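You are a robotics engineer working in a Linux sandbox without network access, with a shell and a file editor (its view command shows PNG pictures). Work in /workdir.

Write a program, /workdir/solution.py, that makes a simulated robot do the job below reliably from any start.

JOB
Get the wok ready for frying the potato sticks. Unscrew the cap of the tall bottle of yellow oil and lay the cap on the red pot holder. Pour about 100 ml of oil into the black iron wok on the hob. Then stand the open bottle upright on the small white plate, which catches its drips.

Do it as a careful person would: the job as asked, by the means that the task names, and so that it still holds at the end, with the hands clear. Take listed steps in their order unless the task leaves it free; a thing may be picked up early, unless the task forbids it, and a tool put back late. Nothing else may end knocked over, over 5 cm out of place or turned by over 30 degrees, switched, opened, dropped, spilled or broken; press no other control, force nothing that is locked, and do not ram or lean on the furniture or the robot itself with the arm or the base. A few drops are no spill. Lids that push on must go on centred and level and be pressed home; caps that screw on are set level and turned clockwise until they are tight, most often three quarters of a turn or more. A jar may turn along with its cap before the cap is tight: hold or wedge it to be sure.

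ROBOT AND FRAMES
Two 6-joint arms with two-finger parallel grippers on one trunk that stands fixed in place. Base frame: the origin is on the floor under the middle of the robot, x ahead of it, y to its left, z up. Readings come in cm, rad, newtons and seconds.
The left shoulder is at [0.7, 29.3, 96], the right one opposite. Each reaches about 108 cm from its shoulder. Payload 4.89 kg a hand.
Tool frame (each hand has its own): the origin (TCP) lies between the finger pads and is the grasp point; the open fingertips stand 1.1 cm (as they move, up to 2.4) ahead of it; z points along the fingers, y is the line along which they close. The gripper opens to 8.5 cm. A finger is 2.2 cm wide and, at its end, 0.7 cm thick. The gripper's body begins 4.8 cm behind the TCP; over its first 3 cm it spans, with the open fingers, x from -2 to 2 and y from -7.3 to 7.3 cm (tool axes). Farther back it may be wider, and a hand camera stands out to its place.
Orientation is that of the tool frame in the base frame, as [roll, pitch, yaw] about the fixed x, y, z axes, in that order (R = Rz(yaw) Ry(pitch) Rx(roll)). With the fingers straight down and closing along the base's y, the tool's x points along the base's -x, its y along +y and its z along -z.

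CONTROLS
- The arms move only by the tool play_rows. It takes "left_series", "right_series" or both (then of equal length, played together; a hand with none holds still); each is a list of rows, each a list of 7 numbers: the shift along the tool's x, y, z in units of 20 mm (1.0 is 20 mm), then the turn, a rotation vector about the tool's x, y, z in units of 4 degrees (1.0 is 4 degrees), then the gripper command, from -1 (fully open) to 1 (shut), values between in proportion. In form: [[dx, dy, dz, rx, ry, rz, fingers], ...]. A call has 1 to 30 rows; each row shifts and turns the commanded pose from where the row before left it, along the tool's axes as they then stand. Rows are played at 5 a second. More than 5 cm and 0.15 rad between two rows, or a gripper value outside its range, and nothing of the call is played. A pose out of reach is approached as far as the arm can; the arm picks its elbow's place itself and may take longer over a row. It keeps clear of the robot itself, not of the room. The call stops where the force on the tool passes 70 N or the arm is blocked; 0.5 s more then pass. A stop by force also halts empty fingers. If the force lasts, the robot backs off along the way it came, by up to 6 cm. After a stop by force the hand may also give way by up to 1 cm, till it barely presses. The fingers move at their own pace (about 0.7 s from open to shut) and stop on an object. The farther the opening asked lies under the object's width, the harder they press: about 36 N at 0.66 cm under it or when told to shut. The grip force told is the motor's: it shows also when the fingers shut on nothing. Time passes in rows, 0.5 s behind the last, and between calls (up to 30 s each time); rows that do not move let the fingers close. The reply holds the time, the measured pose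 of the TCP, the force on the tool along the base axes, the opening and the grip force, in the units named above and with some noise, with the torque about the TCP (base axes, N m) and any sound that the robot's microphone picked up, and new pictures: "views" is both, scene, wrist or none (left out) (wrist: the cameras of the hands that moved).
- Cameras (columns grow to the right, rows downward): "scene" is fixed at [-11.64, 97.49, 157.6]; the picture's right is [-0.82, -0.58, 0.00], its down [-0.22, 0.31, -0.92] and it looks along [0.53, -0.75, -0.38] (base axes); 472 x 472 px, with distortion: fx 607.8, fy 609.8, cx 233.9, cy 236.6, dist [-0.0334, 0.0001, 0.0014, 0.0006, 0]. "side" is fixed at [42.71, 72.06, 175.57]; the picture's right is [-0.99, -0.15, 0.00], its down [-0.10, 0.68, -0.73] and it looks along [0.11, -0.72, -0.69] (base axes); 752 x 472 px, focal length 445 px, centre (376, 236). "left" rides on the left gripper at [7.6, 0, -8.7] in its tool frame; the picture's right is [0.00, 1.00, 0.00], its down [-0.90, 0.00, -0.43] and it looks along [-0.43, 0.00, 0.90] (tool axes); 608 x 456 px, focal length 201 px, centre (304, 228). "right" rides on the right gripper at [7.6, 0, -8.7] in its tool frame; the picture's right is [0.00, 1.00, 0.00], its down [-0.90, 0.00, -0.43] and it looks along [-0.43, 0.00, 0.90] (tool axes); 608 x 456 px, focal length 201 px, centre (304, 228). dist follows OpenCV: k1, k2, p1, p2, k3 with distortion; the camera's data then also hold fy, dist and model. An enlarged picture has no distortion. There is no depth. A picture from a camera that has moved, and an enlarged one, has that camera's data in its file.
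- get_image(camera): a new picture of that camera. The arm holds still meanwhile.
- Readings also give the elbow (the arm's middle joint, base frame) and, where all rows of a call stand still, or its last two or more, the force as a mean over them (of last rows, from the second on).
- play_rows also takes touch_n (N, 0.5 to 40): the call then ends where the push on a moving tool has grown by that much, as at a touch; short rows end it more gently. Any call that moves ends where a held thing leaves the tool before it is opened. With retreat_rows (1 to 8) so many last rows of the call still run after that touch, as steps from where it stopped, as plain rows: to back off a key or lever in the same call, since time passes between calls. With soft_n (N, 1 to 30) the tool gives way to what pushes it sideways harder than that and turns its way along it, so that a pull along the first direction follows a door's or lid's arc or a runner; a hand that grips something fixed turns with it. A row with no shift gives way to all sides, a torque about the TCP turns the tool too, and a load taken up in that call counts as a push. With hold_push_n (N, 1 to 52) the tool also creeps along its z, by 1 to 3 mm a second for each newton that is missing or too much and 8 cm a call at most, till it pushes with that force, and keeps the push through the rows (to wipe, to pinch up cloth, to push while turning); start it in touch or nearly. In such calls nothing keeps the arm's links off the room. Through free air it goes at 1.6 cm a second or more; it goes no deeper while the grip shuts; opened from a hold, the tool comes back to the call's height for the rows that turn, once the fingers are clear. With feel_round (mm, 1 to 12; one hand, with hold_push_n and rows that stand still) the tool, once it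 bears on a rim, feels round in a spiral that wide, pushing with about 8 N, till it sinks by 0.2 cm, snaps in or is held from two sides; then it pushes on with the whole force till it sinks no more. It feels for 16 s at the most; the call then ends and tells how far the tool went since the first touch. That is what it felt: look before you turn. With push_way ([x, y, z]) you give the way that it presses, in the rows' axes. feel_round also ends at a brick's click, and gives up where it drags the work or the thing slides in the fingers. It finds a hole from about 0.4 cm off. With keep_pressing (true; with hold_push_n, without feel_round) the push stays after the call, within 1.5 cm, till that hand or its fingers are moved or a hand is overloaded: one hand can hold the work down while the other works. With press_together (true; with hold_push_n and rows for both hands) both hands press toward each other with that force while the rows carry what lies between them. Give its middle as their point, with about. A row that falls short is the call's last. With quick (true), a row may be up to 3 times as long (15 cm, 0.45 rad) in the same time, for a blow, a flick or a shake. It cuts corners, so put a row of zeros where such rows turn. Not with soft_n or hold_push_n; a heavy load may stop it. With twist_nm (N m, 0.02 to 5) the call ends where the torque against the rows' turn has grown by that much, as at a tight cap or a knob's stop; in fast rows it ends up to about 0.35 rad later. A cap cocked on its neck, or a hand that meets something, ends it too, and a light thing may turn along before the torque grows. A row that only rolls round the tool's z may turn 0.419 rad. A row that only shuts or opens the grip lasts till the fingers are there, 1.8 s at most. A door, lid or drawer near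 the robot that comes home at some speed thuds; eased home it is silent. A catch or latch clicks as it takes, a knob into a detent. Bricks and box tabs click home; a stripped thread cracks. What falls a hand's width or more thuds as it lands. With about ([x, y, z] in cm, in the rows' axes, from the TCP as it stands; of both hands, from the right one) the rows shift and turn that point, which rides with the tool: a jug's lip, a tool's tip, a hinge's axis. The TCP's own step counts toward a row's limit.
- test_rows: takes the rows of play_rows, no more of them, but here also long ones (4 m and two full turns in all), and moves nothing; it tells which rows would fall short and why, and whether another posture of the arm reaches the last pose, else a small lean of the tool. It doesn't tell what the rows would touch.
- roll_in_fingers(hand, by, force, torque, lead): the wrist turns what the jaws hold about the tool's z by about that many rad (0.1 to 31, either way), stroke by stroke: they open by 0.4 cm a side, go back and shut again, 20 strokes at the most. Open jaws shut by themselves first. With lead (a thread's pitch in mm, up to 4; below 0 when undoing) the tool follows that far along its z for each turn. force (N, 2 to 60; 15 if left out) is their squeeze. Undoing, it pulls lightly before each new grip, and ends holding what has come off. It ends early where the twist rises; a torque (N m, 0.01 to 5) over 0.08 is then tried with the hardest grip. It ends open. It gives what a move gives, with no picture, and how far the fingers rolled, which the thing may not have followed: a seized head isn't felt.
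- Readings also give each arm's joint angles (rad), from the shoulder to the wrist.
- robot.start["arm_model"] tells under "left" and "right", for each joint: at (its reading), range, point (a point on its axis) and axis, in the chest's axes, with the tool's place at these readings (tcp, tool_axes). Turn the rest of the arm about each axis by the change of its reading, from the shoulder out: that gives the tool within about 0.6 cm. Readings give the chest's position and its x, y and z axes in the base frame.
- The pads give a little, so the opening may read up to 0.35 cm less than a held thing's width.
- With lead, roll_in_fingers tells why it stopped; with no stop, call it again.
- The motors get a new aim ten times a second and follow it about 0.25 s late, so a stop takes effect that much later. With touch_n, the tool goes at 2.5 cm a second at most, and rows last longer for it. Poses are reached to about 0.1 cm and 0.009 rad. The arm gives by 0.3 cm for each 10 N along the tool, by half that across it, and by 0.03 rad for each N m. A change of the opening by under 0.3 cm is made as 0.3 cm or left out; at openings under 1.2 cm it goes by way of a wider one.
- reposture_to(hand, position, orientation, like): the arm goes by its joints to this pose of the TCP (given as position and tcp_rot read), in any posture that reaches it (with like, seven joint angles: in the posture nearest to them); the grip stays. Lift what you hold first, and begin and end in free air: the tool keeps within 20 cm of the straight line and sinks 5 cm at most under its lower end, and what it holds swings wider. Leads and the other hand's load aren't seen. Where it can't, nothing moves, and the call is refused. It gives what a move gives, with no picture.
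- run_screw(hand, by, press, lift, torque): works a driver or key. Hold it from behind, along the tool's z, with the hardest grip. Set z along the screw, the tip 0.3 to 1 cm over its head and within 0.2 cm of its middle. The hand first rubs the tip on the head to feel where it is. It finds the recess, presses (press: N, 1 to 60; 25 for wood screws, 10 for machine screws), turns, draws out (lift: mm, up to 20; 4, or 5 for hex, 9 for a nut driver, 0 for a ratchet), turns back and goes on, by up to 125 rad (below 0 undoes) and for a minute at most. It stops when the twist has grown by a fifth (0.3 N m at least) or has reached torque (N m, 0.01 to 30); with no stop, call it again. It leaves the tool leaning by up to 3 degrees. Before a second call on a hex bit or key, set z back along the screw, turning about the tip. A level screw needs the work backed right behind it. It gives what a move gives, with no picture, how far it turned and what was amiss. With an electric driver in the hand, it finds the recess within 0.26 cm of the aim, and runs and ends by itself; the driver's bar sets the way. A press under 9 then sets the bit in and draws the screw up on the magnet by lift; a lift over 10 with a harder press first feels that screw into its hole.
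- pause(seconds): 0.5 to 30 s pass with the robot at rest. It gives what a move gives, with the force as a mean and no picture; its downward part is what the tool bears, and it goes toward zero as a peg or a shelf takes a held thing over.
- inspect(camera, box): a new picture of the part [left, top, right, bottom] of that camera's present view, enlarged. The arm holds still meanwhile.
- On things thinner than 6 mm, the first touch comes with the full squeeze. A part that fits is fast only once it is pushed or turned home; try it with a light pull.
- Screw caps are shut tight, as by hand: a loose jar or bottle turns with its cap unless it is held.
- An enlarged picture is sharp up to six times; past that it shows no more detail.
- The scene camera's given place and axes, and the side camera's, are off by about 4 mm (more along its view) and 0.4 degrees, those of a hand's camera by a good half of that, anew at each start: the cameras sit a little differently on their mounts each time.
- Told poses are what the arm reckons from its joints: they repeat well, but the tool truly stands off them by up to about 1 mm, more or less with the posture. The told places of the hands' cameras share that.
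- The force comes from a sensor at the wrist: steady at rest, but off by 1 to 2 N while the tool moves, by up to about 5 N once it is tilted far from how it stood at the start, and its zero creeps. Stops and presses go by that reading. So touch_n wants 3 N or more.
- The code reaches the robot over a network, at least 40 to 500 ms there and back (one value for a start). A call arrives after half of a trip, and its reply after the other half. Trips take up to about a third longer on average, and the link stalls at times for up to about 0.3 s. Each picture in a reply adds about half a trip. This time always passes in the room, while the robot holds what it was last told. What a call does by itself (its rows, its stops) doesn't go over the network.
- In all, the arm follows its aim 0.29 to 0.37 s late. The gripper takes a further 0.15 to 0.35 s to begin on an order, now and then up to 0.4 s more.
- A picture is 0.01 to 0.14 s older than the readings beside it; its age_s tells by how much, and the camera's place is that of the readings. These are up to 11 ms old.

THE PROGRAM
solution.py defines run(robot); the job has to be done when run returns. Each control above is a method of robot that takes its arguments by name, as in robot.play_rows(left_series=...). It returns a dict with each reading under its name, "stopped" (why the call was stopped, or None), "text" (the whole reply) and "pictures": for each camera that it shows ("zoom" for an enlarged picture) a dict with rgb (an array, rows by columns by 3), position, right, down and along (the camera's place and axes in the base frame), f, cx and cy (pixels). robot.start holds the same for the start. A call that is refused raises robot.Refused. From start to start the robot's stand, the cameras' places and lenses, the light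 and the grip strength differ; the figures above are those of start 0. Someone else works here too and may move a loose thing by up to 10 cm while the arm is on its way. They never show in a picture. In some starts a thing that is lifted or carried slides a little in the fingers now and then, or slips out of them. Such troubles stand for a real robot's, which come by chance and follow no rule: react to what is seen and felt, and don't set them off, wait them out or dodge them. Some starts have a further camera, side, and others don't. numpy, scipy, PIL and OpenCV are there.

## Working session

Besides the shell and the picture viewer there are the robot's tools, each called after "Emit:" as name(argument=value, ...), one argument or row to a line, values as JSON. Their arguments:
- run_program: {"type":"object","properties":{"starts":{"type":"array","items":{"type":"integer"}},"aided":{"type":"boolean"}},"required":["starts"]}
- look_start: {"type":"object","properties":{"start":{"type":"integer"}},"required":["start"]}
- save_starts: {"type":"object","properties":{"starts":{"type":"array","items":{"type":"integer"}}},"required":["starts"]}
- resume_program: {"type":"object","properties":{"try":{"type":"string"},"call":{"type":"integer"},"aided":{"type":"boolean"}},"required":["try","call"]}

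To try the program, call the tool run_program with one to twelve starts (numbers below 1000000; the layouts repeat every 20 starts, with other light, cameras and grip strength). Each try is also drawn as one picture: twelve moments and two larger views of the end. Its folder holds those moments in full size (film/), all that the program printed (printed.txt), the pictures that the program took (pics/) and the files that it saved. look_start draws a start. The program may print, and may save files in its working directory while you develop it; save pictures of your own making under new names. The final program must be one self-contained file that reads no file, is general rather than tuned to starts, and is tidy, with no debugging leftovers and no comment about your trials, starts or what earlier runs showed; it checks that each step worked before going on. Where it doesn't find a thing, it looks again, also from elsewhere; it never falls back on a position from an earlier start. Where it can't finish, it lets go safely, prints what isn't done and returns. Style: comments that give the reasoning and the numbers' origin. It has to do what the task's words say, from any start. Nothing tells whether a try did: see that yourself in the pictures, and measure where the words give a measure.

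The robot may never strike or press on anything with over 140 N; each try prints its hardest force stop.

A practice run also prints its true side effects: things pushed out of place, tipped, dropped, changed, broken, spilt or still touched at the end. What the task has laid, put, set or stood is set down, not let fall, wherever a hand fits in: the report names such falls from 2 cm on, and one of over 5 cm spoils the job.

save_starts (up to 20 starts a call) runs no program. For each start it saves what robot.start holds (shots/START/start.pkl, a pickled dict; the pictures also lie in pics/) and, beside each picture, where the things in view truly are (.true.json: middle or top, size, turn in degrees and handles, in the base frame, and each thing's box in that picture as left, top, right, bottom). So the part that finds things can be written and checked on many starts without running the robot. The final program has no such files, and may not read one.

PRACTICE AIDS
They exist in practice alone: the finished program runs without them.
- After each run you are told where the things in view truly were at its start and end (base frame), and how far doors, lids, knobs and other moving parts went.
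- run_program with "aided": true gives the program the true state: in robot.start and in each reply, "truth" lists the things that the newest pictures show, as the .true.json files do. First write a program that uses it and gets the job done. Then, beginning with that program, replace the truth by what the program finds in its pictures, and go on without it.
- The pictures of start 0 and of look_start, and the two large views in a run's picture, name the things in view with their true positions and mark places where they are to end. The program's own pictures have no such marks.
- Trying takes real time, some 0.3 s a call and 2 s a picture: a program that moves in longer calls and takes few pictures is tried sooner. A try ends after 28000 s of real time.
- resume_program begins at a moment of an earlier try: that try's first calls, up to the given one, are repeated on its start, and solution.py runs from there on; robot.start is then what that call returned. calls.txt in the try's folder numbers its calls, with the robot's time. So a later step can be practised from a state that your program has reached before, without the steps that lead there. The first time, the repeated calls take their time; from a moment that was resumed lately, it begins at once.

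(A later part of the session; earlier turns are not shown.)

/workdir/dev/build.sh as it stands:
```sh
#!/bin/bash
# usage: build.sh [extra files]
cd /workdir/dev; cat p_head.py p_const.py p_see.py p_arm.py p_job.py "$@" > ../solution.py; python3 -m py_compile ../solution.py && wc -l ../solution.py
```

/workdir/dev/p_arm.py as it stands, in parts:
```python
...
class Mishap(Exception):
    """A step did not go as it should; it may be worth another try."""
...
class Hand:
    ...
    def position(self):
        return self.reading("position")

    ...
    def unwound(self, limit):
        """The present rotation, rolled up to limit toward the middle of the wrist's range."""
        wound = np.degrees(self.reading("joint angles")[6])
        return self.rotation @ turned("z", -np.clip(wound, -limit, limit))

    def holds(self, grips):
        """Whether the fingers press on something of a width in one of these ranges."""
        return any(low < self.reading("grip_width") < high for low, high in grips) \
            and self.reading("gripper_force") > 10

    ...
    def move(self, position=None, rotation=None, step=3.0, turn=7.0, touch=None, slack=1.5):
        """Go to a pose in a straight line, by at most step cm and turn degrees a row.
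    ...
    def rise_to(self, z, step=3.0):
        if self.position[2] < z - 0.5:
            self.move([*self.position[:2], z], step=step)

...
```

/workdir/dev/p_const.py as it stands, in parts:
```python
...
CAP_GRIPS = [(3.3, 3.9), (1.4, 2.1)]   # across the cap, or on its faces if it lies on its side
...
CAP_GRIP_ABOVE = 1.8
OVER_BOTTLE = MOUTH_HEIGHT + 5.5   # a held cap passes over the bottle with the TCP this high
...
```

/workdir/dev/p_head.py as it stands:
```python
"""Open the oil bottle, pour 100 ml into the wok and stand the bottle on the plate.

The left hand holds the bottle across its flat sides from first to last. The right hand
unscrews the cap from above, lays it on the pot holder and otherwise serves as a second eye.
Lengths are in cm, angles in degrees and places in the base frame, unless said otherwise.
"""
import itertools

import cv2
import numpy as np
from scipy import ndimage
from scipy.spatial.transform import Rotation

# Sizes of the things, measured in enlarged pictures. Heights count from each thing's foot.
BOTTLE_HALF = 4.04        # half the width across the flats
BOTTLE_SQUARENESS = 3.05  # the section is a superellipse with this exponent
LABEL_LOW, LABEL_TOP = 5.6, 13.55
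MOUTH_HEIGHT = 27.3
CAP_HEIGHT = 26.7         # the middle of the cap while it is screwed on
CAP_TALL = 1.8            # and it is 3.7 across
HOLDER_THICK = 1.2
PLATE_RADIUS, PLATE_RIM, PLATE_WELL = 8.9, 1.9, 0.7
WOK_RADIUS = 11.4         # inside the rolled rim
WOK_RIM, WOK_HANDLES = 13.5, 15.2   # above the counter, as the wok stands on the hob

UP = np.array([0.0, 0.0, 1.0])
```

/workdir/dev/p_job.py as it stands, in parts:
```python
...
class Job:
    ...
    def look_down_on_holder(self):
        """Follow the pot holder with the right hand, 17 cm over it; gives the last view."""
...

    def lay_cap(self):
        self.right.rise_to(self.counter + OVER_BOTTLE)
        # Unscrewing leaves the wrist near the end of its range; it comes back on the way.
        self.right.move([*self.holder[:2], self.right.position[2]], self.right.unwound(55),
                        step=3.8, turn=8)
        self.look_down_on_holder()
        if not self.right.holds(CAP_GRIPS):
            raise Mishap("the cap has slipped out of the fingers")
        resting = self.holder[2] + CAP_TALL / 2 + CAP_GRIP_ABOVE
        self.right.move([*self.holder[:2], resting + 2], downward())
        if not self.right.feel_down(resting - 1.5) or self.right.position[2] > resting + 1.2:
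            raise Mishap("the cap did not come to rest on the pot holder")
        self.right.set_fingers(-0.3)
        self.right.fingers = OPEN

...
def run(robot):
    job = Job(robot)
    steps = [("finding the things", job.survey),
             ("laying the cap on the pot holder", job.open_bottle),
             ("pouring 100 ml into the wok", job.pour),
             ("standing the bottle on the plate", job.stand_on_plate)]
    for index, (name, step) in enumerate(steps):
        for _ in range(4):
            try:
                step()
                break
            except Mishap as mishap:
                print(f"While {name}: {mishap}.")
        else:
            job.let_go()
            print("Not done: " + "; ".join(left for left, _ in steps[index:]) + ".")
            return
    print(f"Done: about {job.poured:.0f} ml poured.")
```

View /workdir/runs/020_start2044/film.png

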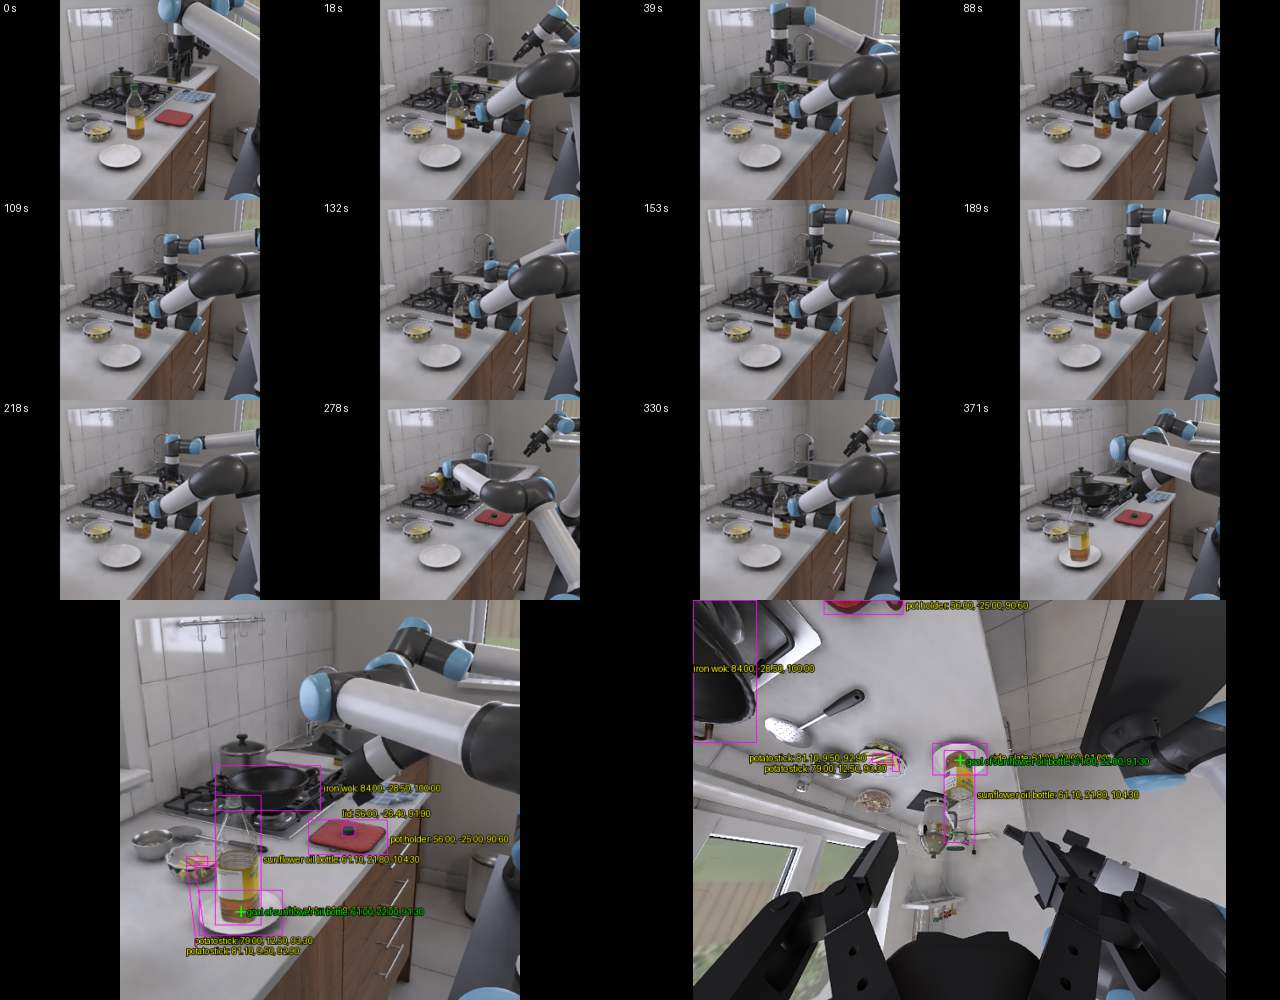

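```bash
cd /workdir && for d in runs/0{08,09,10,11,12,13,17,18,19}_*; do grep -B2 "held thing left" $d/log.txt 2>/dev/null | grep -v PRINT | grep -E "play_rows right" | cut -c1-150 | sed "s|^|$(basename $d) |"; done
```

```text
013_start14   32 play_rows right 75.9 [ 60.26   2.77 122.56] F [ 0.1  0.  -0.5] w 3.64 29.1 
013_start14   33 play_rows right 78.6 [ 60.26   2.8  122.54] F [ 0.3  0.  -0.2] w 3.64 29.9 
013_start14   34 play_rows right 81.6 [ 56.54 -18.33 122.47] F [0.  0.4 0. ] w 3.0 0.1 {'stopped': 'stopped in row 13 (right hand): the held thing left the tool; 
017_start20   32 play_rows right 82.4 [ 57.94   5.06 122.17] F [-0.2  0.  -0.4] j -149 w 3.64 24.6 
017_start20   33 play_rows right 85.0 [ 51.03 -20.81 122.23] F [ 0.   0.  -0.2] j -115 w 3.64 25.0 
017_start20   34 play_rows right 88.2 [ 53.19 -20.84 111.67] F [-0.2  0.5 -0.6] j -22 w 2.92 0.0 {'stopped': 'stopped in row 13 (right hand): the held thing left 
018_start637   33 play_rows right 84.4 [ 60.08   2.62 122.53] F [ 0.  -0.3 -0.3] j -151 w 3.65 24.0 
018_start637   34 play_rows right 86.8 [ 55.32 -20.98 122.53] F [0.4 0.4 0.2] j -116 w 3.6 22.9 
018_start637   35 play_rows right 90.5 [ 58.09 -20.88 109.47] F [-0.6 -0.3  0.1] j -3 w 2.95 0.1 {'stopped': 'stopped in row 15 (right hand): the held thing left t
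018_start738   32 play_rows right 83.0 [ 60.16   2.76 122.27] F [ 0.4  0.6 -1. ] j -151 w 3.64 27.1 
018_start738   33 play_rows right 85.3 [ 55.58 -21.16 122.22] F [ 0.2  0.6 -0.4] j -117 w 3.64 27.3 
018_start738   34 play_rows right 87.4 [ 56.9  -21.04 116.77] F [ 0.   1.  -0.3] j -68 w 2.93 0.1 {'stopped': 'stopped in row 7 (right hand): the held thing left t
018_start839   34 play_rows right 101.3 [ 58.79 -21.14 107.9 ] F [0.7 0.7 0.3] j 8 w 3.61 28.3 
018_start839   36 play_rows right 104.1 [ 55.32 -21.13  95.63] F [0.9 0.4 0.2] j 8 w 2.93 0.1 {'stopped': 'stopped in row 5 (right hand): the held thing left the t
019_start738   32 play_rows right 82.9 [ 60.15   2.95 122.37] F [ 0.7  0.4 -0.8] j -151 w 3.64 27.0 
019_start738   33 play_rows right 85.3 [ 55.62 -21.16 122.34] F [ 0.7  0.6 -0.1] j -116 w 3.64 27.2 
019_start738   34 play_rows right 89.6 [ 58.71 -21.03 108.41] F [-0.7  0.5 -0.4] j 8 w 2.93 0.2 {'stopped': 'stopped in row 16 (right hand): the held thing left th
019_start738   54 play_rows right 130.0 [ 58.42 -21.08  93.89] F [ 0.3  0.4 -0.4] j 8 w 6.44 0.0 
019_start738   55 play_rows right 132.1 [ 58.42 -21.07  93.89] F [ 0.2  0.3 -0.2] j 8 w 3.64 26.5 
019_start738   56 play_rows right 134.9 [ 58.5  -21.13 122.13] F [-0.1  0.6 -0.2] j 8 w 2.93 0.1 {'stopped': 'stopped in row 10 (right hand): the held thing left t
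```

```bash
cd /workdir && python3 - <<'EOF'
def sub(path, old, new):
    s=open(path).read(); assert s.count(old)==1,(path,old,s.count(old)); open(path,'w').write(s.replace(old,new))
J='dev/p_job.py'
sub(J,'''    def lay_cap(self):
        self.right.rise_to(self.counter + OVER_BOTTLE)
        # Unscrewing leaves the wrist near the end of its range; it comes back on the way.
        self.right.move([*self.holder[:2], self.right.position[2]], self.right.unwound(55),
                        step=3.8, turn=8)
        self.look_down_on_holder()
        if not self.right.holds(CAP_GRIPS):
            raise Mishap("the cap has slipped out of the fingers")
        resting = self.holder[2] + CAP_TALL / 2 + CAP_GRIP_ABOVE
''','''    def lay_cap(self):
        resting = self.holder[2] + CAP_TALL / 2 + CAP_GRIP_ABOVE
        if np.linalg.norm(self.right.position - [*self.holder[:2], resting]) < HOLDER_HALF:
            self.right.rise_to(resting + 2)   # it was picked up from the pot holder itself
        else:
            self.right.rise_to(self.counter + OVER_BOTTLE)
            # Unscrewing leaves the wrist near the end of its range; it comes back on the way.
            self.right.move([*self.holder[:2], self.right.position[2]], self.right.unwound(55),
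                            step=3.8, turn=8)
            self.look_down_on_holder()
        if not self.right.holds(CAP_GRIPS):
            raise Mishap("the cap has slipped out of the fingers")
''')
sub(J,'''    for index, (name, step) in enumerate(steps):
        for _ in range(4):
''','''    for index, (name, step) in enumerate(steps):
        for _ in range(6):
''')
sub('dev/p_head.py','HOLDER_THICK = 1.2\n','HOLDER_HALF, HOLDER_THICK = 9.0, 1.2\n')
EOF
cat dev/inj1.py; dev/build.sh wrap.py; awk 'length>100{print FILENAME": "FNR": "length}' dev/p_*.py
```

```text
# ---- dev: drop the cap on purpose, offset remembered places
import os
_rng=np.random.default_rng(int.from_bytes(os.urandom(4),'little'))
DROPS=[2]
_lay=Job.lay_cap
def lay(self):
    if DROPS[0]:
        DROPS[0]-=1
        share=_rng.choice([0.0,0.15,0.3,0.4,0.5,0.6])
        p=self.stand+share*(self.holder-self.stand)
        self.right.move([*p[:2],self.right.position[2]],downward(),turn=8)
        self.right.set_fingers(OPEN); self.right.weigh(2.0); self.fixed_views()
        log('!!DROP',share,p,TRUTH['lid']['centre'],TRUTH['lid'].get('tilt'))
        raise Mishap('test drop')
    _lay(self)
Job.lay_cap=lay
_flc=Job.find_loose_cap
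def flc(self):
    r=_flc(self); log('!!LOOSE',r,TRUTH['lid']['centre'],TRUTH['lid'].get('tilt')); return r
Job.find_loose_cap=flc
Job.pour=lambda self:(self.take_bottle(),self.clear_right_hand(),self.see_wok())
1111 ../solution.py
```

```bash
cd /workdir && python3 - <<'EOF'
def sub(path, old, new):
    s=open(path).read(); assert s.count(old)==1,(path,old,s.count(old)); open(path,'w').write(s.replace(old,new))
sub('dev/p_job.py','resting = self.holder[2] + CAP_TALL / 2 + CAP_GRIP_ABOVE','resting = self.counter + HOLDER_THICK + CAP_TALL / 2 + CAP_GRIP_ABOVE')
s=open('dev/inj1.py').read().replace('DROPS=[2]','DROPS=[1]').replace('[0.0,0.15,0.3,0.4,0.5,0.6]','[0.75,0.85,1.0,1.15]')
open('dev/inj3.py','w').write(s)
EOF
dev/build.sh wrap.py inj3.py
```

```text
1133 ../solution.py
```

Emit:
run_program(
  starts=[2044,738,6,3],
  aided=true,
)

```text
start 2044: the program ran to its end; ended at 136 s after 65 calls; force stops 0; side effects: none; picture: runs/021_start2044/film.png
truly, at the start (base frame, cm): sunflower oil bottle middle [65.0, 2.0, 103.6], turned -90.0 degrees; iron wok middle [84.0, -28.5, 100.0], turned 38.0 degrees; side plate middle [61.0, 22.0, 91.0], turned -90.0 degrees; lid middle [65.0, 2.0, 116.7], turned -90.0 degrees
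truly, at the end (base frame, cm): sunflower oil bottle middle [61.2, 21.8, 104.3], turned -78.0 degrees; iron wok middle [84.0, -28.5, 100.0], turned 38.0 degrees; side plate middle [61.0, 22.0, 91.0], turned -90.0 degrees; lid middle [55.8, -26.1, 91.9], turned 91.0 degrees; pot holder middle [56.0, -25.0, 90.6], turned 0.0 degrees; potato stick middle [79.0, 12.5, 93.3], turned 58.0 degrees; potato stick middle [81.1, 9.5, 92.9], turned -2.0 degrees; potato stick middle [81.9, 11.7, 92.3], turned -23.0 degrees; potato stick middle [80.6, 7.7, 92.2], turned -17.0 degrees
truly, parts that move: top drawer slides from 0 (shut) to 475 (open) mm: 0 at the start, 0 to 0 on the way, 0 at the end; right lid clamp turns from 0 (shut) to 115 (open) degrees: -0 at the start, -0 to -0 on the way, -0 at the end
While laying the cap on the pot holder: the right arm does not reach [ 57. -22. 123.].
Done: about 0 ml poured.

start 738: the program ran to its end; ended at 182 s after 87 calls; force stops 0; side effects: none; picture: runs/021_start738/film.png
truly, at the start (base frame, cm): sunflower oil bottle middle [65.0, 7.0, 103.6], turned -90.0 degrees; iron wok middle [84.0, -23.5, 100.0], turned 38.0 degrees; side plate middle [61.0, 27.0, 91.0], turned -90.0 degrees; lid middle [65.0, 7.0, 116.7], turned -90.0 degrees
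truly, at the end (base frame, cm): sunflower oil bottle middle [61.4, 27.2, 104.3], turned -77.0 degrees; iron wok middle [84.0, -23.5, 100.0], turned 38.0 degrees; side plate middle [61.0, 27.0, 91.0], turned -90.0 degrees; lid middle [55.6, -21.2, 91.9], turned 77.0 degrees; pot holder middle [56.0, -20.0, 90.6], turned 0.0 degrees; potato stick middle [79.0, 17.5, 93.3], turned 58.0 degrees; potato stick middle [81.1, 14.5, 92.9], turned -2.0 degrees; potato stick middle [80.6, 12.7, 92.2], turned -17.0 degrees; potato stick middle [81.9, 16.7, 92.3], turned -23.0 degrees; potato stick middle [81.9, 15.8, 92.0], turned -21.0 degrees; potato stick middle [81.3, 13.6, 91.9], turned -15.0 degrees; scalloped glass bowl middle [82.0, 15.5, 92.6], turned -90.0 degrees; potato stick middle [82.6, 18.2, 92.0], turned -22.0 degrees
truly, parts that move: top drawer slides from 0 (shut) to 475 (open) mm: 0 at the start, 0 to 0 on the way, 0 at the end; right lid clamp turns from 0 (shut) to 115 (open) degrees: -0 at the start, -0 to -0 on the way, -0 at the end
While laying the cap on the pot holder: test drop.
Done: about 0 ml poured.

start 6: the program ran to its end; ended at 136 s after 65 calls; force stops 0; side effects: none; picture: runs/021_start6/film.png
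truly, at the start (base frame, cm): sunflower oil bottle middle [60.0, 7.0, 103.6], turned -90.0 degrees; iron wok middle [79.0, -23.5, 100.0], turned 38.0 degrees; side plate middle [56.0, 27.0, 91.0], turned -90.0 degrees; lid middle [60.0, 7.0, 116.7], turned -90.0 degrees; pot holder middle [51.0, -20.0, 90.6], turned 0.0 degrees
truly, at the end (base frame, cm): sunflower oil bottle middle [55.9, 26.5, 104.3], turned -71.0 degrees; iron wok middle [79.0, -23.5, 100.0], turned 38.0 degrees; side plate middle [56.0, 27.0, 91.0], turned -90.0 degrees; lid middle [50.7, -21.2, 91.9], turned 93.0 degrees; pot holder middle [51.0, -20.0, 90.6], turned 0.0 degrees; potato stick middle [74.0, 17.5, 93.3], turned 58.0 degrees; potato stick middle [76.1, 14.5, 92.9], turned -2.0 degrees; potato stick middle [75.6, 12.7, 92.2], turned -17.0 degrees; potato stick middle [76.9, 16.7, 92.3], turned -23.0 degrees; potato stick middle [76.9, 15.8, 92.0], turned -21.0 degrees
truly, parts that move: top drawer slides from 0 (shut) to 475 (open) mm: 0 at the start, 0 to 0 on the way, 0 at the end; right lid clamp turns from 0 (shut) to 115 (open) degrees: -0 at the start, -0 to -0 on the way, -0 at the end
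While laying the cap on the pot holder: the right arm does not reach [ 51. -21. 123.].
Done: about 0 ml poured.

start 3: the program ran to its end; ended at 178 s after 86 calls; force stops 0; side effects: none; picture: runs/021_start3/film.png
truly, at the start (base frame, cm): sunflower oil bottle middle [60.0, 7.0, 103.6], turned -90.0 degrees; iron wok middle [79.0, -23.5, 100.0], turned 38.0 degrees; side plate middle [56.0, 27.0, 91.0], turned -90.0 degrees; lid middle [60.0, 7.0, 116.7], turned -90.0 degrees; pot holder middle [51.0, -20.0, 90.6], turned 0.0 degrees
truly, at the end (base frame, cm): sunflower oil bottle middle [55.9, 26.7, 104.3], turned -74.0 degrees; iron wok middle [79.0, -23.5, 100.0], turned 38.0 degrees; side plate middle [56.0, 27.0, 91.0], turned -90.0 degrees; lid middle [51.2, -21.1, 91.9], turned 88.0 degrees; pot holder middle [51.0, -20.0, 90.6], turned 0.0 degrees; potato stick middle [74.0, 17.5, 93.3], turned 58.0 degrees; potato stick middle [76.1, 14.5, 92.9], turned -2.0 degrees; potato stick middle [75.6, 12.7, 92.2], turned -17.0 degrees; potato stick middle [76.9, 16.7, 92.3], turned -23.0 degrees; potato stick middle [76.9, 15.8, 92.0], turned -21.0 degrees; potato stick middle [76.3, 13.6, 91.9], turned -15.0 degrees; scalloped glass bowl middle [77.0, 15.5, 92.6], turned -90.0 degrees
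truly, parts that move: top drawer slides from 0 (shut) to 475 (open) mm: 0 at the start, 0 to 0 on the way, 0 at the end; right lid clamp turns from 0 (shut) to 115 (open) degrees: -0 at the start, -0 to -0 on the way, -0 at the end
While laying the cap on the pot holder: test drop.
Done: about 0 ml poured.
```

```bash
cd /workdir && for s in 738 3; do echo == $s; awk '/!!DROP/{p=1} p' runs/021_start$s/log.txt | grep -E "!!|play_rows right|FIND_CAP" | head -26 | cut -c1-130; done; dev/build.sh; md5sum solution.py; grep -c "dev wrapper" solution.py
```

```text
== 738
!!DROP 0.75 [ 56.73 -15.16  90.99] [56.8, -15.2, 92.0] 1
  38 play_rows right 95.9 [ 56.75 -15.18 122.19] F [-0.4  0.8 -0.4] j 14 w 8.53 0.0 
  39 play_rows right 97.0 [ 56.79 -15.16 122.73] F [ 0.2  0.5 -1.3] j 14 w 8.53 0.1 
  40 play_rows right 99.3 [ 59.92   2.76 122.72] F [-0.2  0.3 -0.2] j 29 w 8.53 0.1 
  42 play_rows right 101.6 [ 57.85  -9.23 122.69] F [ 0.4  1.  -0.9] j 20 w 8.53 0.0 
  44 play_rows right 103.9 [ 55.58 -21.11 122.75] F [ 0.3  0.3 -1.7] j 8 w 8.53 0.0 
!!LOOSE [ 56.79 -15.18  91.84] [56.8, -15.2, 92.0] 1
  48 play_rows right 106.6 [ 56.74 -15.14 122.66] F [ 0.   0.2 -0.3] j 14 w 8.53 0.2 
  49 play_rows right 109.9 [ 56.87 -15.2  107.09] F [-0.8  1.   0.2] j -76 w 8.53 0.0 
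FIND_CAP 50 [ 56.74 -15.17  91.84] err [-0.06  0.03 -0.16]
  51 play_rows right 113.6 [ 56.75 -15.18 107.09] F [-0.2 -0.1 -0.1] j 15 w 8.53 0.0 
  52 play_rows right 116.9 [ 56.78 -15.16 107.11] F [ 0.3  0.9 -0.8] j 105 w 8.53 0.1 
FIND_CAP 53 [ 56.83 -15.22  91.84] err [ 0.03 -0.02 -0.16]
  54 play_rows right 120.7 [ 56.79 -15.15 107.06] F [ 0.3  0.8 -0.5] j 14 w 6.44 0.0 
  55 play_rows right 127.5 [ 56.84 -15.15  97.98] F [-0.2  0.5 -0.3] j 14 w 6.44 0.0 
  56 play_rows right 132.2 [ 56.81 -15.11  92.84] F [0.2 1.  0.6] j 14 w 6.44 0.2 {'stopped': "stopped in row 19 (right hand): the
  57 play_rows right 133.3 [ 56.81 -15.12  93.85] F [-0.6  0.7 -0.1] j 14 w 6.44 0.0 
  58 play_rows right 135.4 [ 56.82 -15.12  93.85] F [-0.7  1.  -0.2] j 14 w 3.6 25.5 
  59 play_rows right 136.5 [ 56.82 -15.13  95.82] F [-0.1 -0.4 -0.9] j 14 w 3.6 25.5 
  60 play_rows right 138.1 [ 55.62 -21.15  95.86] F [ 1.1  1.  -0.1] j 8 w 3.6 26.1 
  61 play_rows right 140.7 [ 55.66 -21.17  93.83] F [-0.3  0.3 -0.1] j 8 w 3.6 25.6 {'stopped': "stopped in row 9 (right hand): th
  62 play_rows right 142.6 [ 55.67 -21.17  93.83] F [-0.5  0.3 -0.8] j 8 w 5.52 0.1 
  63 play_rows right 144.4 [ 58.61 -21.13 108.3 ] F [-0.6  0.2 -0.7] j 8 w 8.53 0.1 
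FIND_CAP 64 [ 55.68 -21.15  92.04] err [0.08 0.05 0.14]
  65 play_rows right 146.4 [ 58.62 -21.15 108.32] F [-0.5  0.9 -0.9] j 8 w 8.53 0.0 
  66 play_rows right 148.3 [ 58.65 -21.14 122.68] F [-0.1  0.6 -0.2] j 8 w 8.53 0.1 
== 3
!!DROP 0.75 [ 52.82 -14.6   91.03] [52.8, -14.6, 92.0] 1
  38 play_rows right 93.1 [ 52.89 -14.62 122.37] F [-0.3  0.1 -0.1] j 16 w 8.48 0.1 
  39 play_rows right 95.5 [ 57.84   4.96 122.3 ] F [ 0.4 -0.3  0.3] j 31 w 8.48 0.1 
  41 play_rows right 97.7 [ 54.54  -7.97 122.32] F [-0.6  1.1  0.5] j 22 w 8.48 0.1 
  43 play_rows right 100.0 [ 51.04 -21.2  122.42] F [-0.3  1.2  0.5] j 9 w 8.48 0.1 
!!LOOSE [ 52.51 -13.6   94.52] [52.8, -14.6, 92.0] 1
  47 play_rows right 102.7 [ 52.56 -13.54 122.46] F [-0.3 -0.1  0.1] j 17 w 8.48 0.0 
  48 play_rows right 105.9 [ 52.62 -13.63 109.68] F [-0.2 -0.3  0.9] j -73 w 8.48 0.0 
FIND_CAP 49 [ 52.86 -15.15  94.52] err [ 0.06 -0.55  2.52]
  50 play_rows right 109.5 [ 52.46 -13.52 109.7 ] F [-0.6  0.6  0.7] j 17 w 8.48 0.0 
  51 play_rows right 112.7 [ 52.55 -13.71 109.68] F [ 0.  -0.2  0.3] j 107 w 8.48 0.1 
FIND_CAP 52 [ 52.78 -14.03  94.52] err [-0.02  0.57  2.52]
  53 play_rows right 116.3 [ 52.78 -14.56 109.66] F [-0.6  0.3 -0.3] j 16 w 6.4 0.1 
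  54 play_rows right 123.1 [ 52.81 -14.51 100.71] F [-0.1 -0.1  0.5] j 16 w 6.4 0.1 
  55 play_rows right 129.5 [ 52.85 -14.55  92.9 ] F [-0.4  0.6  1. ] j 16 w 6.4 0.2 {'stopped': "stopped in row 28 (right hand): t
  56 play_rows right 130.5 [ 52.85 -14.55  93.92] F [-0.3  0.5  0.5] j 16 w 6.4 0.1 
  57 play_rows right 133.1 [ 52.8  -14.47  93.91] F [-0.1  0.3  0.9] j 16 w 3.68 34.8 
  58 play_rows right 134.2 [ 52.78 -14.5   95.94] F [-0.3  0.  -0.2] j 16 w 3.68 34.6 
  59 play_rows right 135.6 [ 51.19 -21.18  95.87] F [ 0.   0.7 -0.4] j 9 w 3.68 34.7 
  60 play_rows right 138.1 [ 51.19 -21.11  93.9 ] F [-0.1  0.6  1.4] j 9 w 3.68 34.9 {'stopped': "stopped in row 9 (right hand): t
  61 play_rows right 139.9 [ 51.2  -21.11  93.9 ] F [-0.1  0.5  0.8] j 9 w 5.56 0.1 
  62 play_rows right 141.7 [ 54.15 -21.17 108.45] F [-0.8  0.3  0.1] j 9 w 8.52 0.0 
FIND_CAP 63 [ 51.3  -21.21  92.11] err [ 0.1  -0.11  0.21]
  64 play_rows right 143.5 [ 54.13 -21.15 108.41] F [-1.   0.3  0.4] j 9 w 8.52 0.0 
  65 play_rows right 145.3 [ 54.04 -21.14 122.79] F [-1.1 -0.4  0.6] j 9 w 8.52 0.1 
  66 play_rows right 148.2 [ 45.14 -47.99 125.19] F [-2.1  0.2 -0.4] j -92 w 8.52 0.1 
1062 ../solution.py
bf2d03e7bc3891f67410090b0d0132c8  solution.py
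0
```

Emit:
run_program(
  starts=[4016,4117,4218,4319,4420,4521,4622,4723,51204,62306,73411,84514],
)

```text
start 4016: the program ran to its end; ended at 173 s after 100 calls; force stops 0; side effects: none; picture: runs/022_start4016/film.png
truly, at the start (base frame, cm): sunflower oil bottle middle [65.0, 7.0, 103.6], turned -90.0 degrees; iron wok middle [84.0, -23.5, 100.0], turned 38.0 degrees; side plate middle [61.0, 27.0, 91.0], turned -90.0 degrees; lid middle [65.0, 7.0, 116.7], turned -90.0 degrees; pot holder middle [56.0, -20.0, 90.6], turned 0.0 degrees
truly, at the end (base frame, cm): sunflower oil bottle middle [60.7, 26.8, 104.3], turned -77.0 degrees; iron wok middle [84.0, -23.5, 100.0], turned 38.0 degrees; side plate middle [61.0, 27.0, 91.0], turned -90.0 degrees; lid middle [55.4, -21.5, 91.9], turned 89.0 degrees; pot holder middle [56.0, -20.0, 90.6], turned 0.0 degrees; potato stick middle [79.0, 17.5, 93.3], turned 58.0 degrees; potato stick middle [81.1, 14.5, 92.9], turned -2.0 degrees; potato stick middle [80.6, 12.7, 92.2], turned -17.0 degrees; potato stick middle [81.9, 16.7, 92.3], turned -23.0 degrees
truly, parts that move: top drawer slides from 0 (shut) to 475 (open) mm: 0 at the start, 0 to 0 on the way, 0 at the end; right lid clamp turns from 0 (shut) to 115 (open) degrees: -0 at the start, -0 to -0 on the way, -0 at the end
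Done: about 96 ml poured.

start 4117: the program ran to its end; ended at 230 s after 148 calls; force stops 0; side effects: none; picture: runs/022_start4117/film.png
truly, at the start (base frame, cm): sunflower oil bottle middle [65.0, 7.0, 103.6], turned -90.0 degrees; iron wok middle [84.0, -23.5, 100.0], turned 38.0 degrees; side plate middle [61.0, 27.0, 91.0], turned -90.0 degrees; lid middle [65.0, 7.0, 116.7], turned -90.0 degrees; pot holder middle [56.0, -20.0, 90.6], turned 0.0 degrees
truly, at the end (base frame, cm): sunflower oil bottle middle [60.6, 26.6, 104.3], turned -77.0 degrees; iron wok middle [84.0, -23.5, 100.0], turned 38.0 degrees; side plate middle [61.0, 27.0, 91.0], turned -90.0 degrees; lid middle [54.9, -21.1, 91.9], turned 78.0 degrees; pot holder middle [56.0, -20.0, 90.6], turned 0.0 degrees; potato stick middle [79.0, 17.5, 93.3], turned 58.0 degrees; potato stick middle [81.1, 14.5, 92.9], turned -3.0 degrees; potato stick middle [80.6, 12.7, 92.2], turned -17.0 degrees
truly, parts that move: top drawer slides from 0 (shut) to 475 (open) mm: 0 at the start, 0 to 0 on the way, 0 at the end; right lid clamp turns from 0 (shut) to 115 (open) degrees: -0 at the start, -0 to -0 on the way, -0 at the end
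Done: about 103 ml poured.

start 4218: the program ran to its end; ended at 194 s after 84 calls; force stops 0; side effects: none; picture: runs/022_start4218/film.png
truly, at the start (base frame, cm): sunflower oil bottle middle [65.0, 7.0, 103.6], turned -90.0 degrees; iron wok middle [84.0, -23.5, 100.0], turned 38.0 degrees; side plate middle [61.0, 27.0, 91.0], turned -90.0 degrees; lid middle [65.0, 7.0, 116.7], turned -90.0 degrees; pot holder middle [56.0, -20.0, 90.6], turned 0.0 degrees
truly, at the end (base frame, cm): sunflower oil bottle middle [61.3, 27.3, 104.3], turned -73.0 degrees; iron wok middle [84.0, -23.5, 100.0], turned 38.0 degrees; side plate middle [61.0, 27.0, 91.0], turned -90.0 degrees; lid middle [55.7, -21.3, 91.9], turned 89.0 degrees; pot holder middle [56.0, -20.0, 90.6], turned 0.0 degrees; potato stick middle [79.0, 17.5, 93.3], turned 58.0 degrees; potato stick middle [81.1, 14.5, 92.9], turned -2.0 degrees; potato stick middle [80.6, 12.7, 92.2], turned -17.0 degrees; potato stick middle [81.9, 16.7, 92.3], turned -23.0 degrees; potato stick middle [81.9, 15.8, 92.0], turned -21.0 degrees; scalloped glass bowl middle [82.0, 15.5, 92.6], turned -90.0 degrees; potato stick middle [81.3, 13.6, 91.9], turned -15.0 degrees; potato stick middle [82.6, 18.2, 92.0], turned -22.0 degrees; potato stick middle [81.7, 11.5, 92.5], turned -5.0 degrees; potato stick middle [82.5, 14.5, 92.1], turned -19.0 degrees
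truly, parts that move: top drawer slides from 0 (shut) to 475 (open) mm: 0 at the start, 0 to 0 on the way, 0 at the end; right lid clamp turns from 0 (shut) to 115 (open) degrees: -0 at the start, -0 to -0 on the way, -0 at the end
Done: about 110 ml poured.

start 4319: the program ran to its end; ended at 198 s after 120 calls; force stops 0; side effects: none; picture: runs/022_start4319/film.png
truly, at the start (base frame, cm): sunflower oil bottle middle [65.0, 7.0, 103.6], turned -90.0 degrees; iron wok middle [84.0, -23.5, 100.0], turned 38.0 degrees; side plate middle [61.0, 27.0, 91.0], turned -90.0 degrees; lid middle [65.0, 7.0, 116.7], turned -90.0 degrees
truly, at the end (base frame, cm): sunflower oil bottle middle [60.2, 26.0, 104.3], turned -68.0 degrees; iron wok middle [84.0, -23.5, 100.0], turned 38.0 degrees; side plate middle [61.0, 27.0, 91.0], turned -90.0 degrees; lid middle [55.0, -21.1, 91.9], turned 94.0 degrees; pot holder middle [56.0, -20.0, 90.6], turned 0.0 degrees; potato stick middle [79.0, 17.5, 93.3], turned 58.0 degrees; potato stick middle [81.1, 14.5, 92.9], turned -3.0 degrees; potato stick middle [80.6, 12.7, 92.2], turned -17.0 degrees; potato stick middle [81.9, 16.7, 92.3], turned -23.0 degrees; potato stick middle [81.9, 15.8, 92.0], turned -21.0 degrees
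truly, parts that move: top drawer slides from 0 (shut) to 475 (open) mm: 0 at the start, 0 to 0 on the way, 0 at the end; right lid clamp turns from 0 (shut) to 115 (open) degrees: -0 at the start, -0 to -0 on the way, -0 at the end; front lid clamp turns from 0 (shut) to 115 (open) degrees: -0 at the start, -0 to -0 on the way, -0 at the end
Done: about 105 ml poured.

start 4420: the program ran to its end; ended at 229 s after 127 calls; force stops 0; side effects: none; picture: runs/022_start4420/film.png
truly, at the start (base frame, cm): sunflower oil bottle middle [60.0, 7.0, 103.6], turned -90.0 degrees; iron wok middle [79.0, -23.5, 100.0], turned 38.0 degrees; side plate middle [56.0, 27.0, 91.0], turned -90.0 degrees; lid middle [60.0, 7.0, 116.7], turned -90.0 degrees; pot holder middle [51.0, -20.0, 90.6], turned 0.0 degrees
truly, at the end (base frame, cm): sunflower oil bottle middle [56.0, 27.2, 104.3], turned -77.0 degrees; iron wok middle [79.0, -23.5, 100.0], turned 38.0 degrees; side plate middle [56.0, 27.0, 91.0], turned -90.0 degrees; lid middle [50.7, -21.1, 91.9], turned 78.0 degrees; pot holder middle [51.0, -20.0, 90.6], turned 0.0 degrees; potato stick middle [74.0, 17.5, 93.3], turned 58.0 degrees; potato stick middle [76.1, 14.5, 92.9], turned -3.0 degrees
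truly, parts that move: top drawer slides from 0 (shut) to 475 (open) mm: 0 at the start, 0 to 0 on the way, 0 at the end; right lid clamp turns from 0 (shut) to 115 (open) degrees: -0 at the start, -0 to -0 on the way, -0 at the end
Done: about 103 ml poured.

start 4521: the program ran to its end; ended at 169 s after 85 calls; force stops 0; side effects: none; picture: runs/022_start4521/film.png
truly, at the start (base frame, cm): sunflower oil bottle middle [65.0, 2.0, 103.6], turned -90.0 degrees; iron wok middle [84.0, -28.5, 100.0], turned 38.0 degrees; side plate middle [61.0, 22.0, 91.0], turned -90.0 degrees; lid middle [65.0, 2.0, 116.7], turned -90.0 degrees
truly, at the end (base frame, cm): sunflower oil bottle middle [60.8, 22.1, 104.3], turned -77.0 degrees; iron wok middle [84.0, -28.5, 100.0], turned 38.0 degrees; side plate middle [61.0, 22.0, 91.0], turned -90.0 degrees; lid middle [55.7, -26.2, 91.9], turned 91.0 degrees; pot holder middle [56.0, -25.0, 90.6], turned 0.0 degrees; potato stick middle [79.0, 12.5, 93.3], turned 58.0 degrees; potato stick middle [81.1, 9.5, 92.9], turned -2.0 degrees; potato stick middle [81.9, 11.7, 92.3], turned -23.0 degrees; potato stick middle [80.6, 7.7, 92.2], turned -17.0 degrees
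truly, parts that move: top drawer slides from 0 (shut) to 475 (open) mm: 0 at the start, 0 to 0 on the way, 0 at the end; right lid clamp turns from 0 (shut) to 115 (open) degrees: -0 at the start, -0 to -0 on the way, -0 at the end; front lid clamp turns from 0 (shut) to 115 (open) degrees: -0 at the start, -0 to -0 on the way, -0 at the end
Done: about 98 ml poured.

start 4622: the program ran to its end; ended at 181 s after 83 calls; force stops 0; side effects: none; picture: runs/022_start4622/film.png
truly, at the start (base frame, cm): sunflower oil bottle middle [65.0, 7.0, 103.6], turned -90.0 degrees; iron wok middle [84.0, -23.5, 100.0], turned 38.0 degrees; side plate middle [61.0, 27.0, 91.0], turned -90.0 degrees; lid middle [65.0, 7.0, 116.7], turned -90.0 degrees; pot holder middle [56.0, -20.0, 90.6], turned 0.0 degrees
truly, at the end (base frame, cm): sunflower oil bottle middle [60.8, 27.4, 104.3], turned -73.0 degrees; iron wok middle [84.0, -23.5, 100.0], turned 38.0 degrees; side plate middle [61.0, 27.0, 91.0], turned -90.0 degrees; lid middle [55.5, -21.3, 91.9], turned 89.0 degrees; pot holder middle [56.0, -20.0, 90.6], turned 0.0 degrees; potato stick middle [79.0, 17.5, 93.3], turned 58.0 degrees; potato stick middle [81.1, 14.5, 92.9], turned -2.0 degrees; potato stick middle [80.6, 12.7, 92.2], turned -17.0 degrees; potato stick middle [81.9, 16.7, 92.3], turned -23.0 degrees; potato stick middle [81.9, 15.8, 92.0], turned -21.0 degrees; potato stick middle [81.3, 13.6, 91.9], turned -15.0 degrees; scalloped glass bowl middle [82.0, 15.5, 92.6], turned -90.0 degrees; potato stick middle [82.6, 18.2, 92.0], turned -22.0 degrees; potato stick middle [81.7, 11.5, 92.5], turned -5.0 degrees; potato stick middle [82.5, 14.5, 92.1], turned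 -19.0 degrees
truly, parts that move: top drawer slides from 0 (shut) to 475 (open) mm: 0 at the start, 0 to 0 on the way, 0 at the end; right lid clamp turns from 0 (shut) to 115 (open) degrees: -0 at the start, -0 to -0 on the way, -0 at the end; front lid clamp turns from 0 (shut) to 115 (open) degrees: -0 at the start, -0 to -0 on the way, -0 at the end
Done: about 99 ml poured.

start 4723: the program ran to its end; ended at 199 s after 120 calls; force stops 0; side effects: none; picture: runs/022_start4723/film.png
truly, at the start (base frame, cm): sunflower oil bottle middle [60.0, 7.0, 103.6], turned -90.0 degrees; iron wok middle [79.0, -23.5, 100.0], turned 38.0 degrees; side plate middle [56.0, 27.0, 91.0], turned -90.0 degrees; lid middle [60.0, 7.0, 116.7], turned -90.0 degrees; pot holder middle [51.0, -20.0, 90.6], turned 0.0 degrees
truly, at the end (base frame, cm): sunflower oil bottle middle [55.8, 27.0, 104.3], turned -77.0 degrees; iron wok middle [79.0, -23.5, 100.0], turned 38.0 degrees; side plate middle [56.0, 27.0, 91.0], turned -90.0 degrees; lid middle [50.5, -21.2, 91.9], turned 79.0 degrees; pot holder middle [51.0, -20.0, 90.6], turned 0.0 degrees; potato stick middle [74.0, 17.5, 93.3], turned 58.0 degrees; potato stick middle [76.1, 14.5, 92.9], turned -3.0 degrees; potato stick middle [75.6, 12.7, 92.2], turned -17.0 degrees; potato stick middle [76.9, 16.7, 92.3], turned -23.0 degrees; potato stick middle [76.9, 15.8, 92.0], turned -20.0 degrees; potato stick middle [76.3, 13.7, 91.9], turned -15.0 degrees; scalloped glass bowl middle [77.0, 15.5, 92.6], turned -90.0 degrees
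truly, parts that move: top drawer slides from 0 (shut) to 475 (open) mm: 0 at the start, 0 to 0 on the way, 0 at the end; right lid clamp turns from 0 (shut) to 115 (open) degrees: -0 at the start, -0 to -0 on the way, -0 at the end
Done: about 102 ml poured.

start 51204: the program ran to its end; ended at 149 s after 82 calls; force stops 0; side effects: none; picture: runs/022_start51204/film.png
truly, at the start (base frame, cm): sunflower oil bottle middle [65.0, 2.0, 103.6], turned -90.0 degrees; iron wok middle [84.0, -28.5, 100.0], turned 38.0 degrees; side plate middle [61.0, 22.0, 91.0], turned -90.0 degrees; lid middle [65.0, 2.0, 116.7], turned -90.0 degrees; pot holder middle [56.0, -25.0, 90.6], turned 0.0 degrees
truly, at the end (base frame, cm): sunflower oil bottle middle [60.9, 22.6, 104.3], turned -78.0 degrees; iron wok middle [84.0, -28.5, 100.0], turned 38.0 degrees; side plate middle [61.0, 22.0, 91.0], turned -90.0 degrees; lid middle [56.0, -26.2, 91.9], turned 89.0 degrees; pot holder middle [56.0, -25.0, 90.6], turned 0.0 degrees; potato stick middle [79.0, 12.5, 93.3], turned 58.0 degrees; potato stick middle [81.1, 9.5, 92.9], turned -2.0 degrees; potato stick middle [81.9, 11.7, 92.3], turned -23.0 degrees; potato stick middle [80.6, 7.7, 92.2], turned -17.0 degrees; potato stick middle [81.9, 10.8, 92.0], turned -21.0 degrees
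truly, parts that move: top drawer slides from 0 (shut) to 475 (open) mm: 0 at the start, 0 to 0 on the way, 0 at the end; right lid clamp turns from 0 (shut) to 115 (open) degrees: -0 at the start, -0 to -0 on the way, -0 at the end
Done: about 93 ml poured.

start 62306: the program ran to its end; ended at 178 s after 85 calls; force stops 0; side effects: none; picture: runs/022_start62306/film.png
truly, at the start (base frame, cm): sunflower oil bottle middle [60.0, 7.0, 103.6], turned -90.0 degrees; iron wok middle [79.0, -23.5, 100.0], turned 38.0 degrees; side plate middle [56.0, 27.0, 91.0], turned -90.0 degrees; lid middle [60.0, 7.0, 116.7], turned -90.0 degrees
truly, at the end (base frame, cm): sunflower oil bottle middle [55.6, 26.8, 104.3], turned -74.0 degrees; iron wok middle [79.0, -23.5, 100.0], turned 38.0 degrees; side plate middle [56.0, 27.0, 91.0], turned -90.0 degrees; lid middle [50.8, -21.4, 91.9], turned 90.0 degrees; pot holder middle [51.0, -20.0, 90.6], turned 0.0 degrees; potato stick middle [74.0, 17.5, 93.3], turned 58.0 degrees; potato stick middle [76.1, 14.5, 92.9], turned -2.0 degrees; potato stick middle [75.6, 12.7, 92.2], turned -17.0 degrees; potato stick middle [76.9, 16.7, 92.3], turned -23.0 degrees; potato stick middle [76.9, 15.8, 92.0], turned -20.0 degrees; potato stick middle [76.3, 13.7, 91.9], turned -15.0 degrees; scalloped glass bowl middle [77.0, 15.5, 92.6], turned -90.0 degrees; potato stick middle [77.6, 18.2, 92.0], turned -22.0 degrees; potato stick middle [76.7, 11.5, 92.5], turned -5.0 degrees; potato stick middle [77.5, 14.5, 92.1], turned -19.0 degrees
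truly, parts that move: top drawer slides from 0 (shut) to 475 (open) mm: 0 at the start, 0 to 0 on the way, 0 at the end; right lid clamp turns from 0 (shut) to 115 (open) degrees: -0 at the start, -0 to -0 on the way, -0 at the end
Done: about 97 ml poured.

start 73411: the program ran to its end; ended at 203 s after 107 calls; force stops 0; side effects: none; picture: runs/022_start73411/film.png
truly, at the start (base frame, cm): sunflower oil bottle middle [65.0, 2.0, 103.6], turned -90.0 degrees; iron wok middle [84.0, -28.5, 100.0], turned 38.0 degrees; side plate middle [61.0, 22.0, 91.0], turned -90.0 degrees; lid middle [65.0, 2.0, 116.7], turned -90.0 degrees; pot holder middle [56.0, -25.0, 90.6], turned 0.0 degrees
truly, at the end (base frame, cm): sunflower oil bottle middle [61.3, 21.5, 104.3], turned -73.0 degrees; iron wok middle [84.0, -28.5, 100.0], turned 38.0 degrees; side plate middle [61.0, 22.0, 91.0], turned -90.0 degrees; lid middle [54.9, -26.1, 91.9], turned 101.0 degrees; pot holder middle [56.0, -25.1, 90.6], turned 0.0 degrees; potato stick middle [79.0, 12.5, 93.3], turned 58.0 degrees; potato stick middle [81.1, 9.5, 92.9], turned -3.0 degrees; potato stick middle [80.6, 7.7, 92.2], turned -17.0 degrees; potato stick middle [81.9, 11.7, 92.3], turned -23.0 degrees
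truly, parts that move: top drawer slides from 0 (shut) to 475 (open) mm: 0 at the start, 0 to 0 on the way, 0 at the end; right lid clamp turns from 0 (shut) to 115 (open) degrees: -0 at the start, -0 to -0 on the way, -0 at the end
Done: about 102 ml poured.

start 84514: the program ran to its end; ended at 159 s after 85 calls; force stops 0; side effects: none; picture: runs/022_start84514/film.png
truly, at the start (base frame, cm): sunflower oil bottle middle [65.0, 7.0, 103.6], turned -90.0 degrees; iron wok middle [84.0, -23.5, 100.0], turned 38.0 degrees; side plate middle [61.0, 27.0, 91.0], turned -90.0 degrees; lid middle [65.0, 7.0, 116.7], turned -90.0 degrees; pot holder middle [56.0, -20.0, 90.6], turned 0.0 degrees
truly, at the end (base frame, cm): sunflower oil bottle middle [60.7, 27.1, 104.3], turned -75.0 degrees; iron wok middle [84.0, -23.5, 100.0], turned 38.0 degrees; side plate middle [61.0, 27.0, 91.0], turned -90.0 degrees; lid middle [55.2, -20.9, 91.9], turned 88.0 degrees; pot holder middle [56.0, -20.1, 90.6], turned 0.0 degrees; potato stick middle [79.0, 17.5, 93.3], turned 58.0 degrees; potato stick middle [81.1, 14.5, 92.9], turned -2.0 degrees; potato stick middle [80.6, 12.7, 92.2], turned -17.0 degrees; potato stick middle [81.9, 16.7, 92.3], turned -23.0 degrees; potato stick middle [81.9, 15.8, 92.0], turned -21.0 degrees
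truly, parts that move: top drawer slides from 0 (shut) to 475 (open) mm: 0 at the start, 0 to 0 on the way, 0 at the end; right lid clamp turns from 0 (shut) to 115 (open) degrees: -0 at the start, -0 to -0 on the way, -0 at the end; front lid clamp turns from 0 (shut) to 115 (open) degrees: -0 at the start, -0 to -0 on the way, -0 at the end
Done: about 95 ml poured.
```

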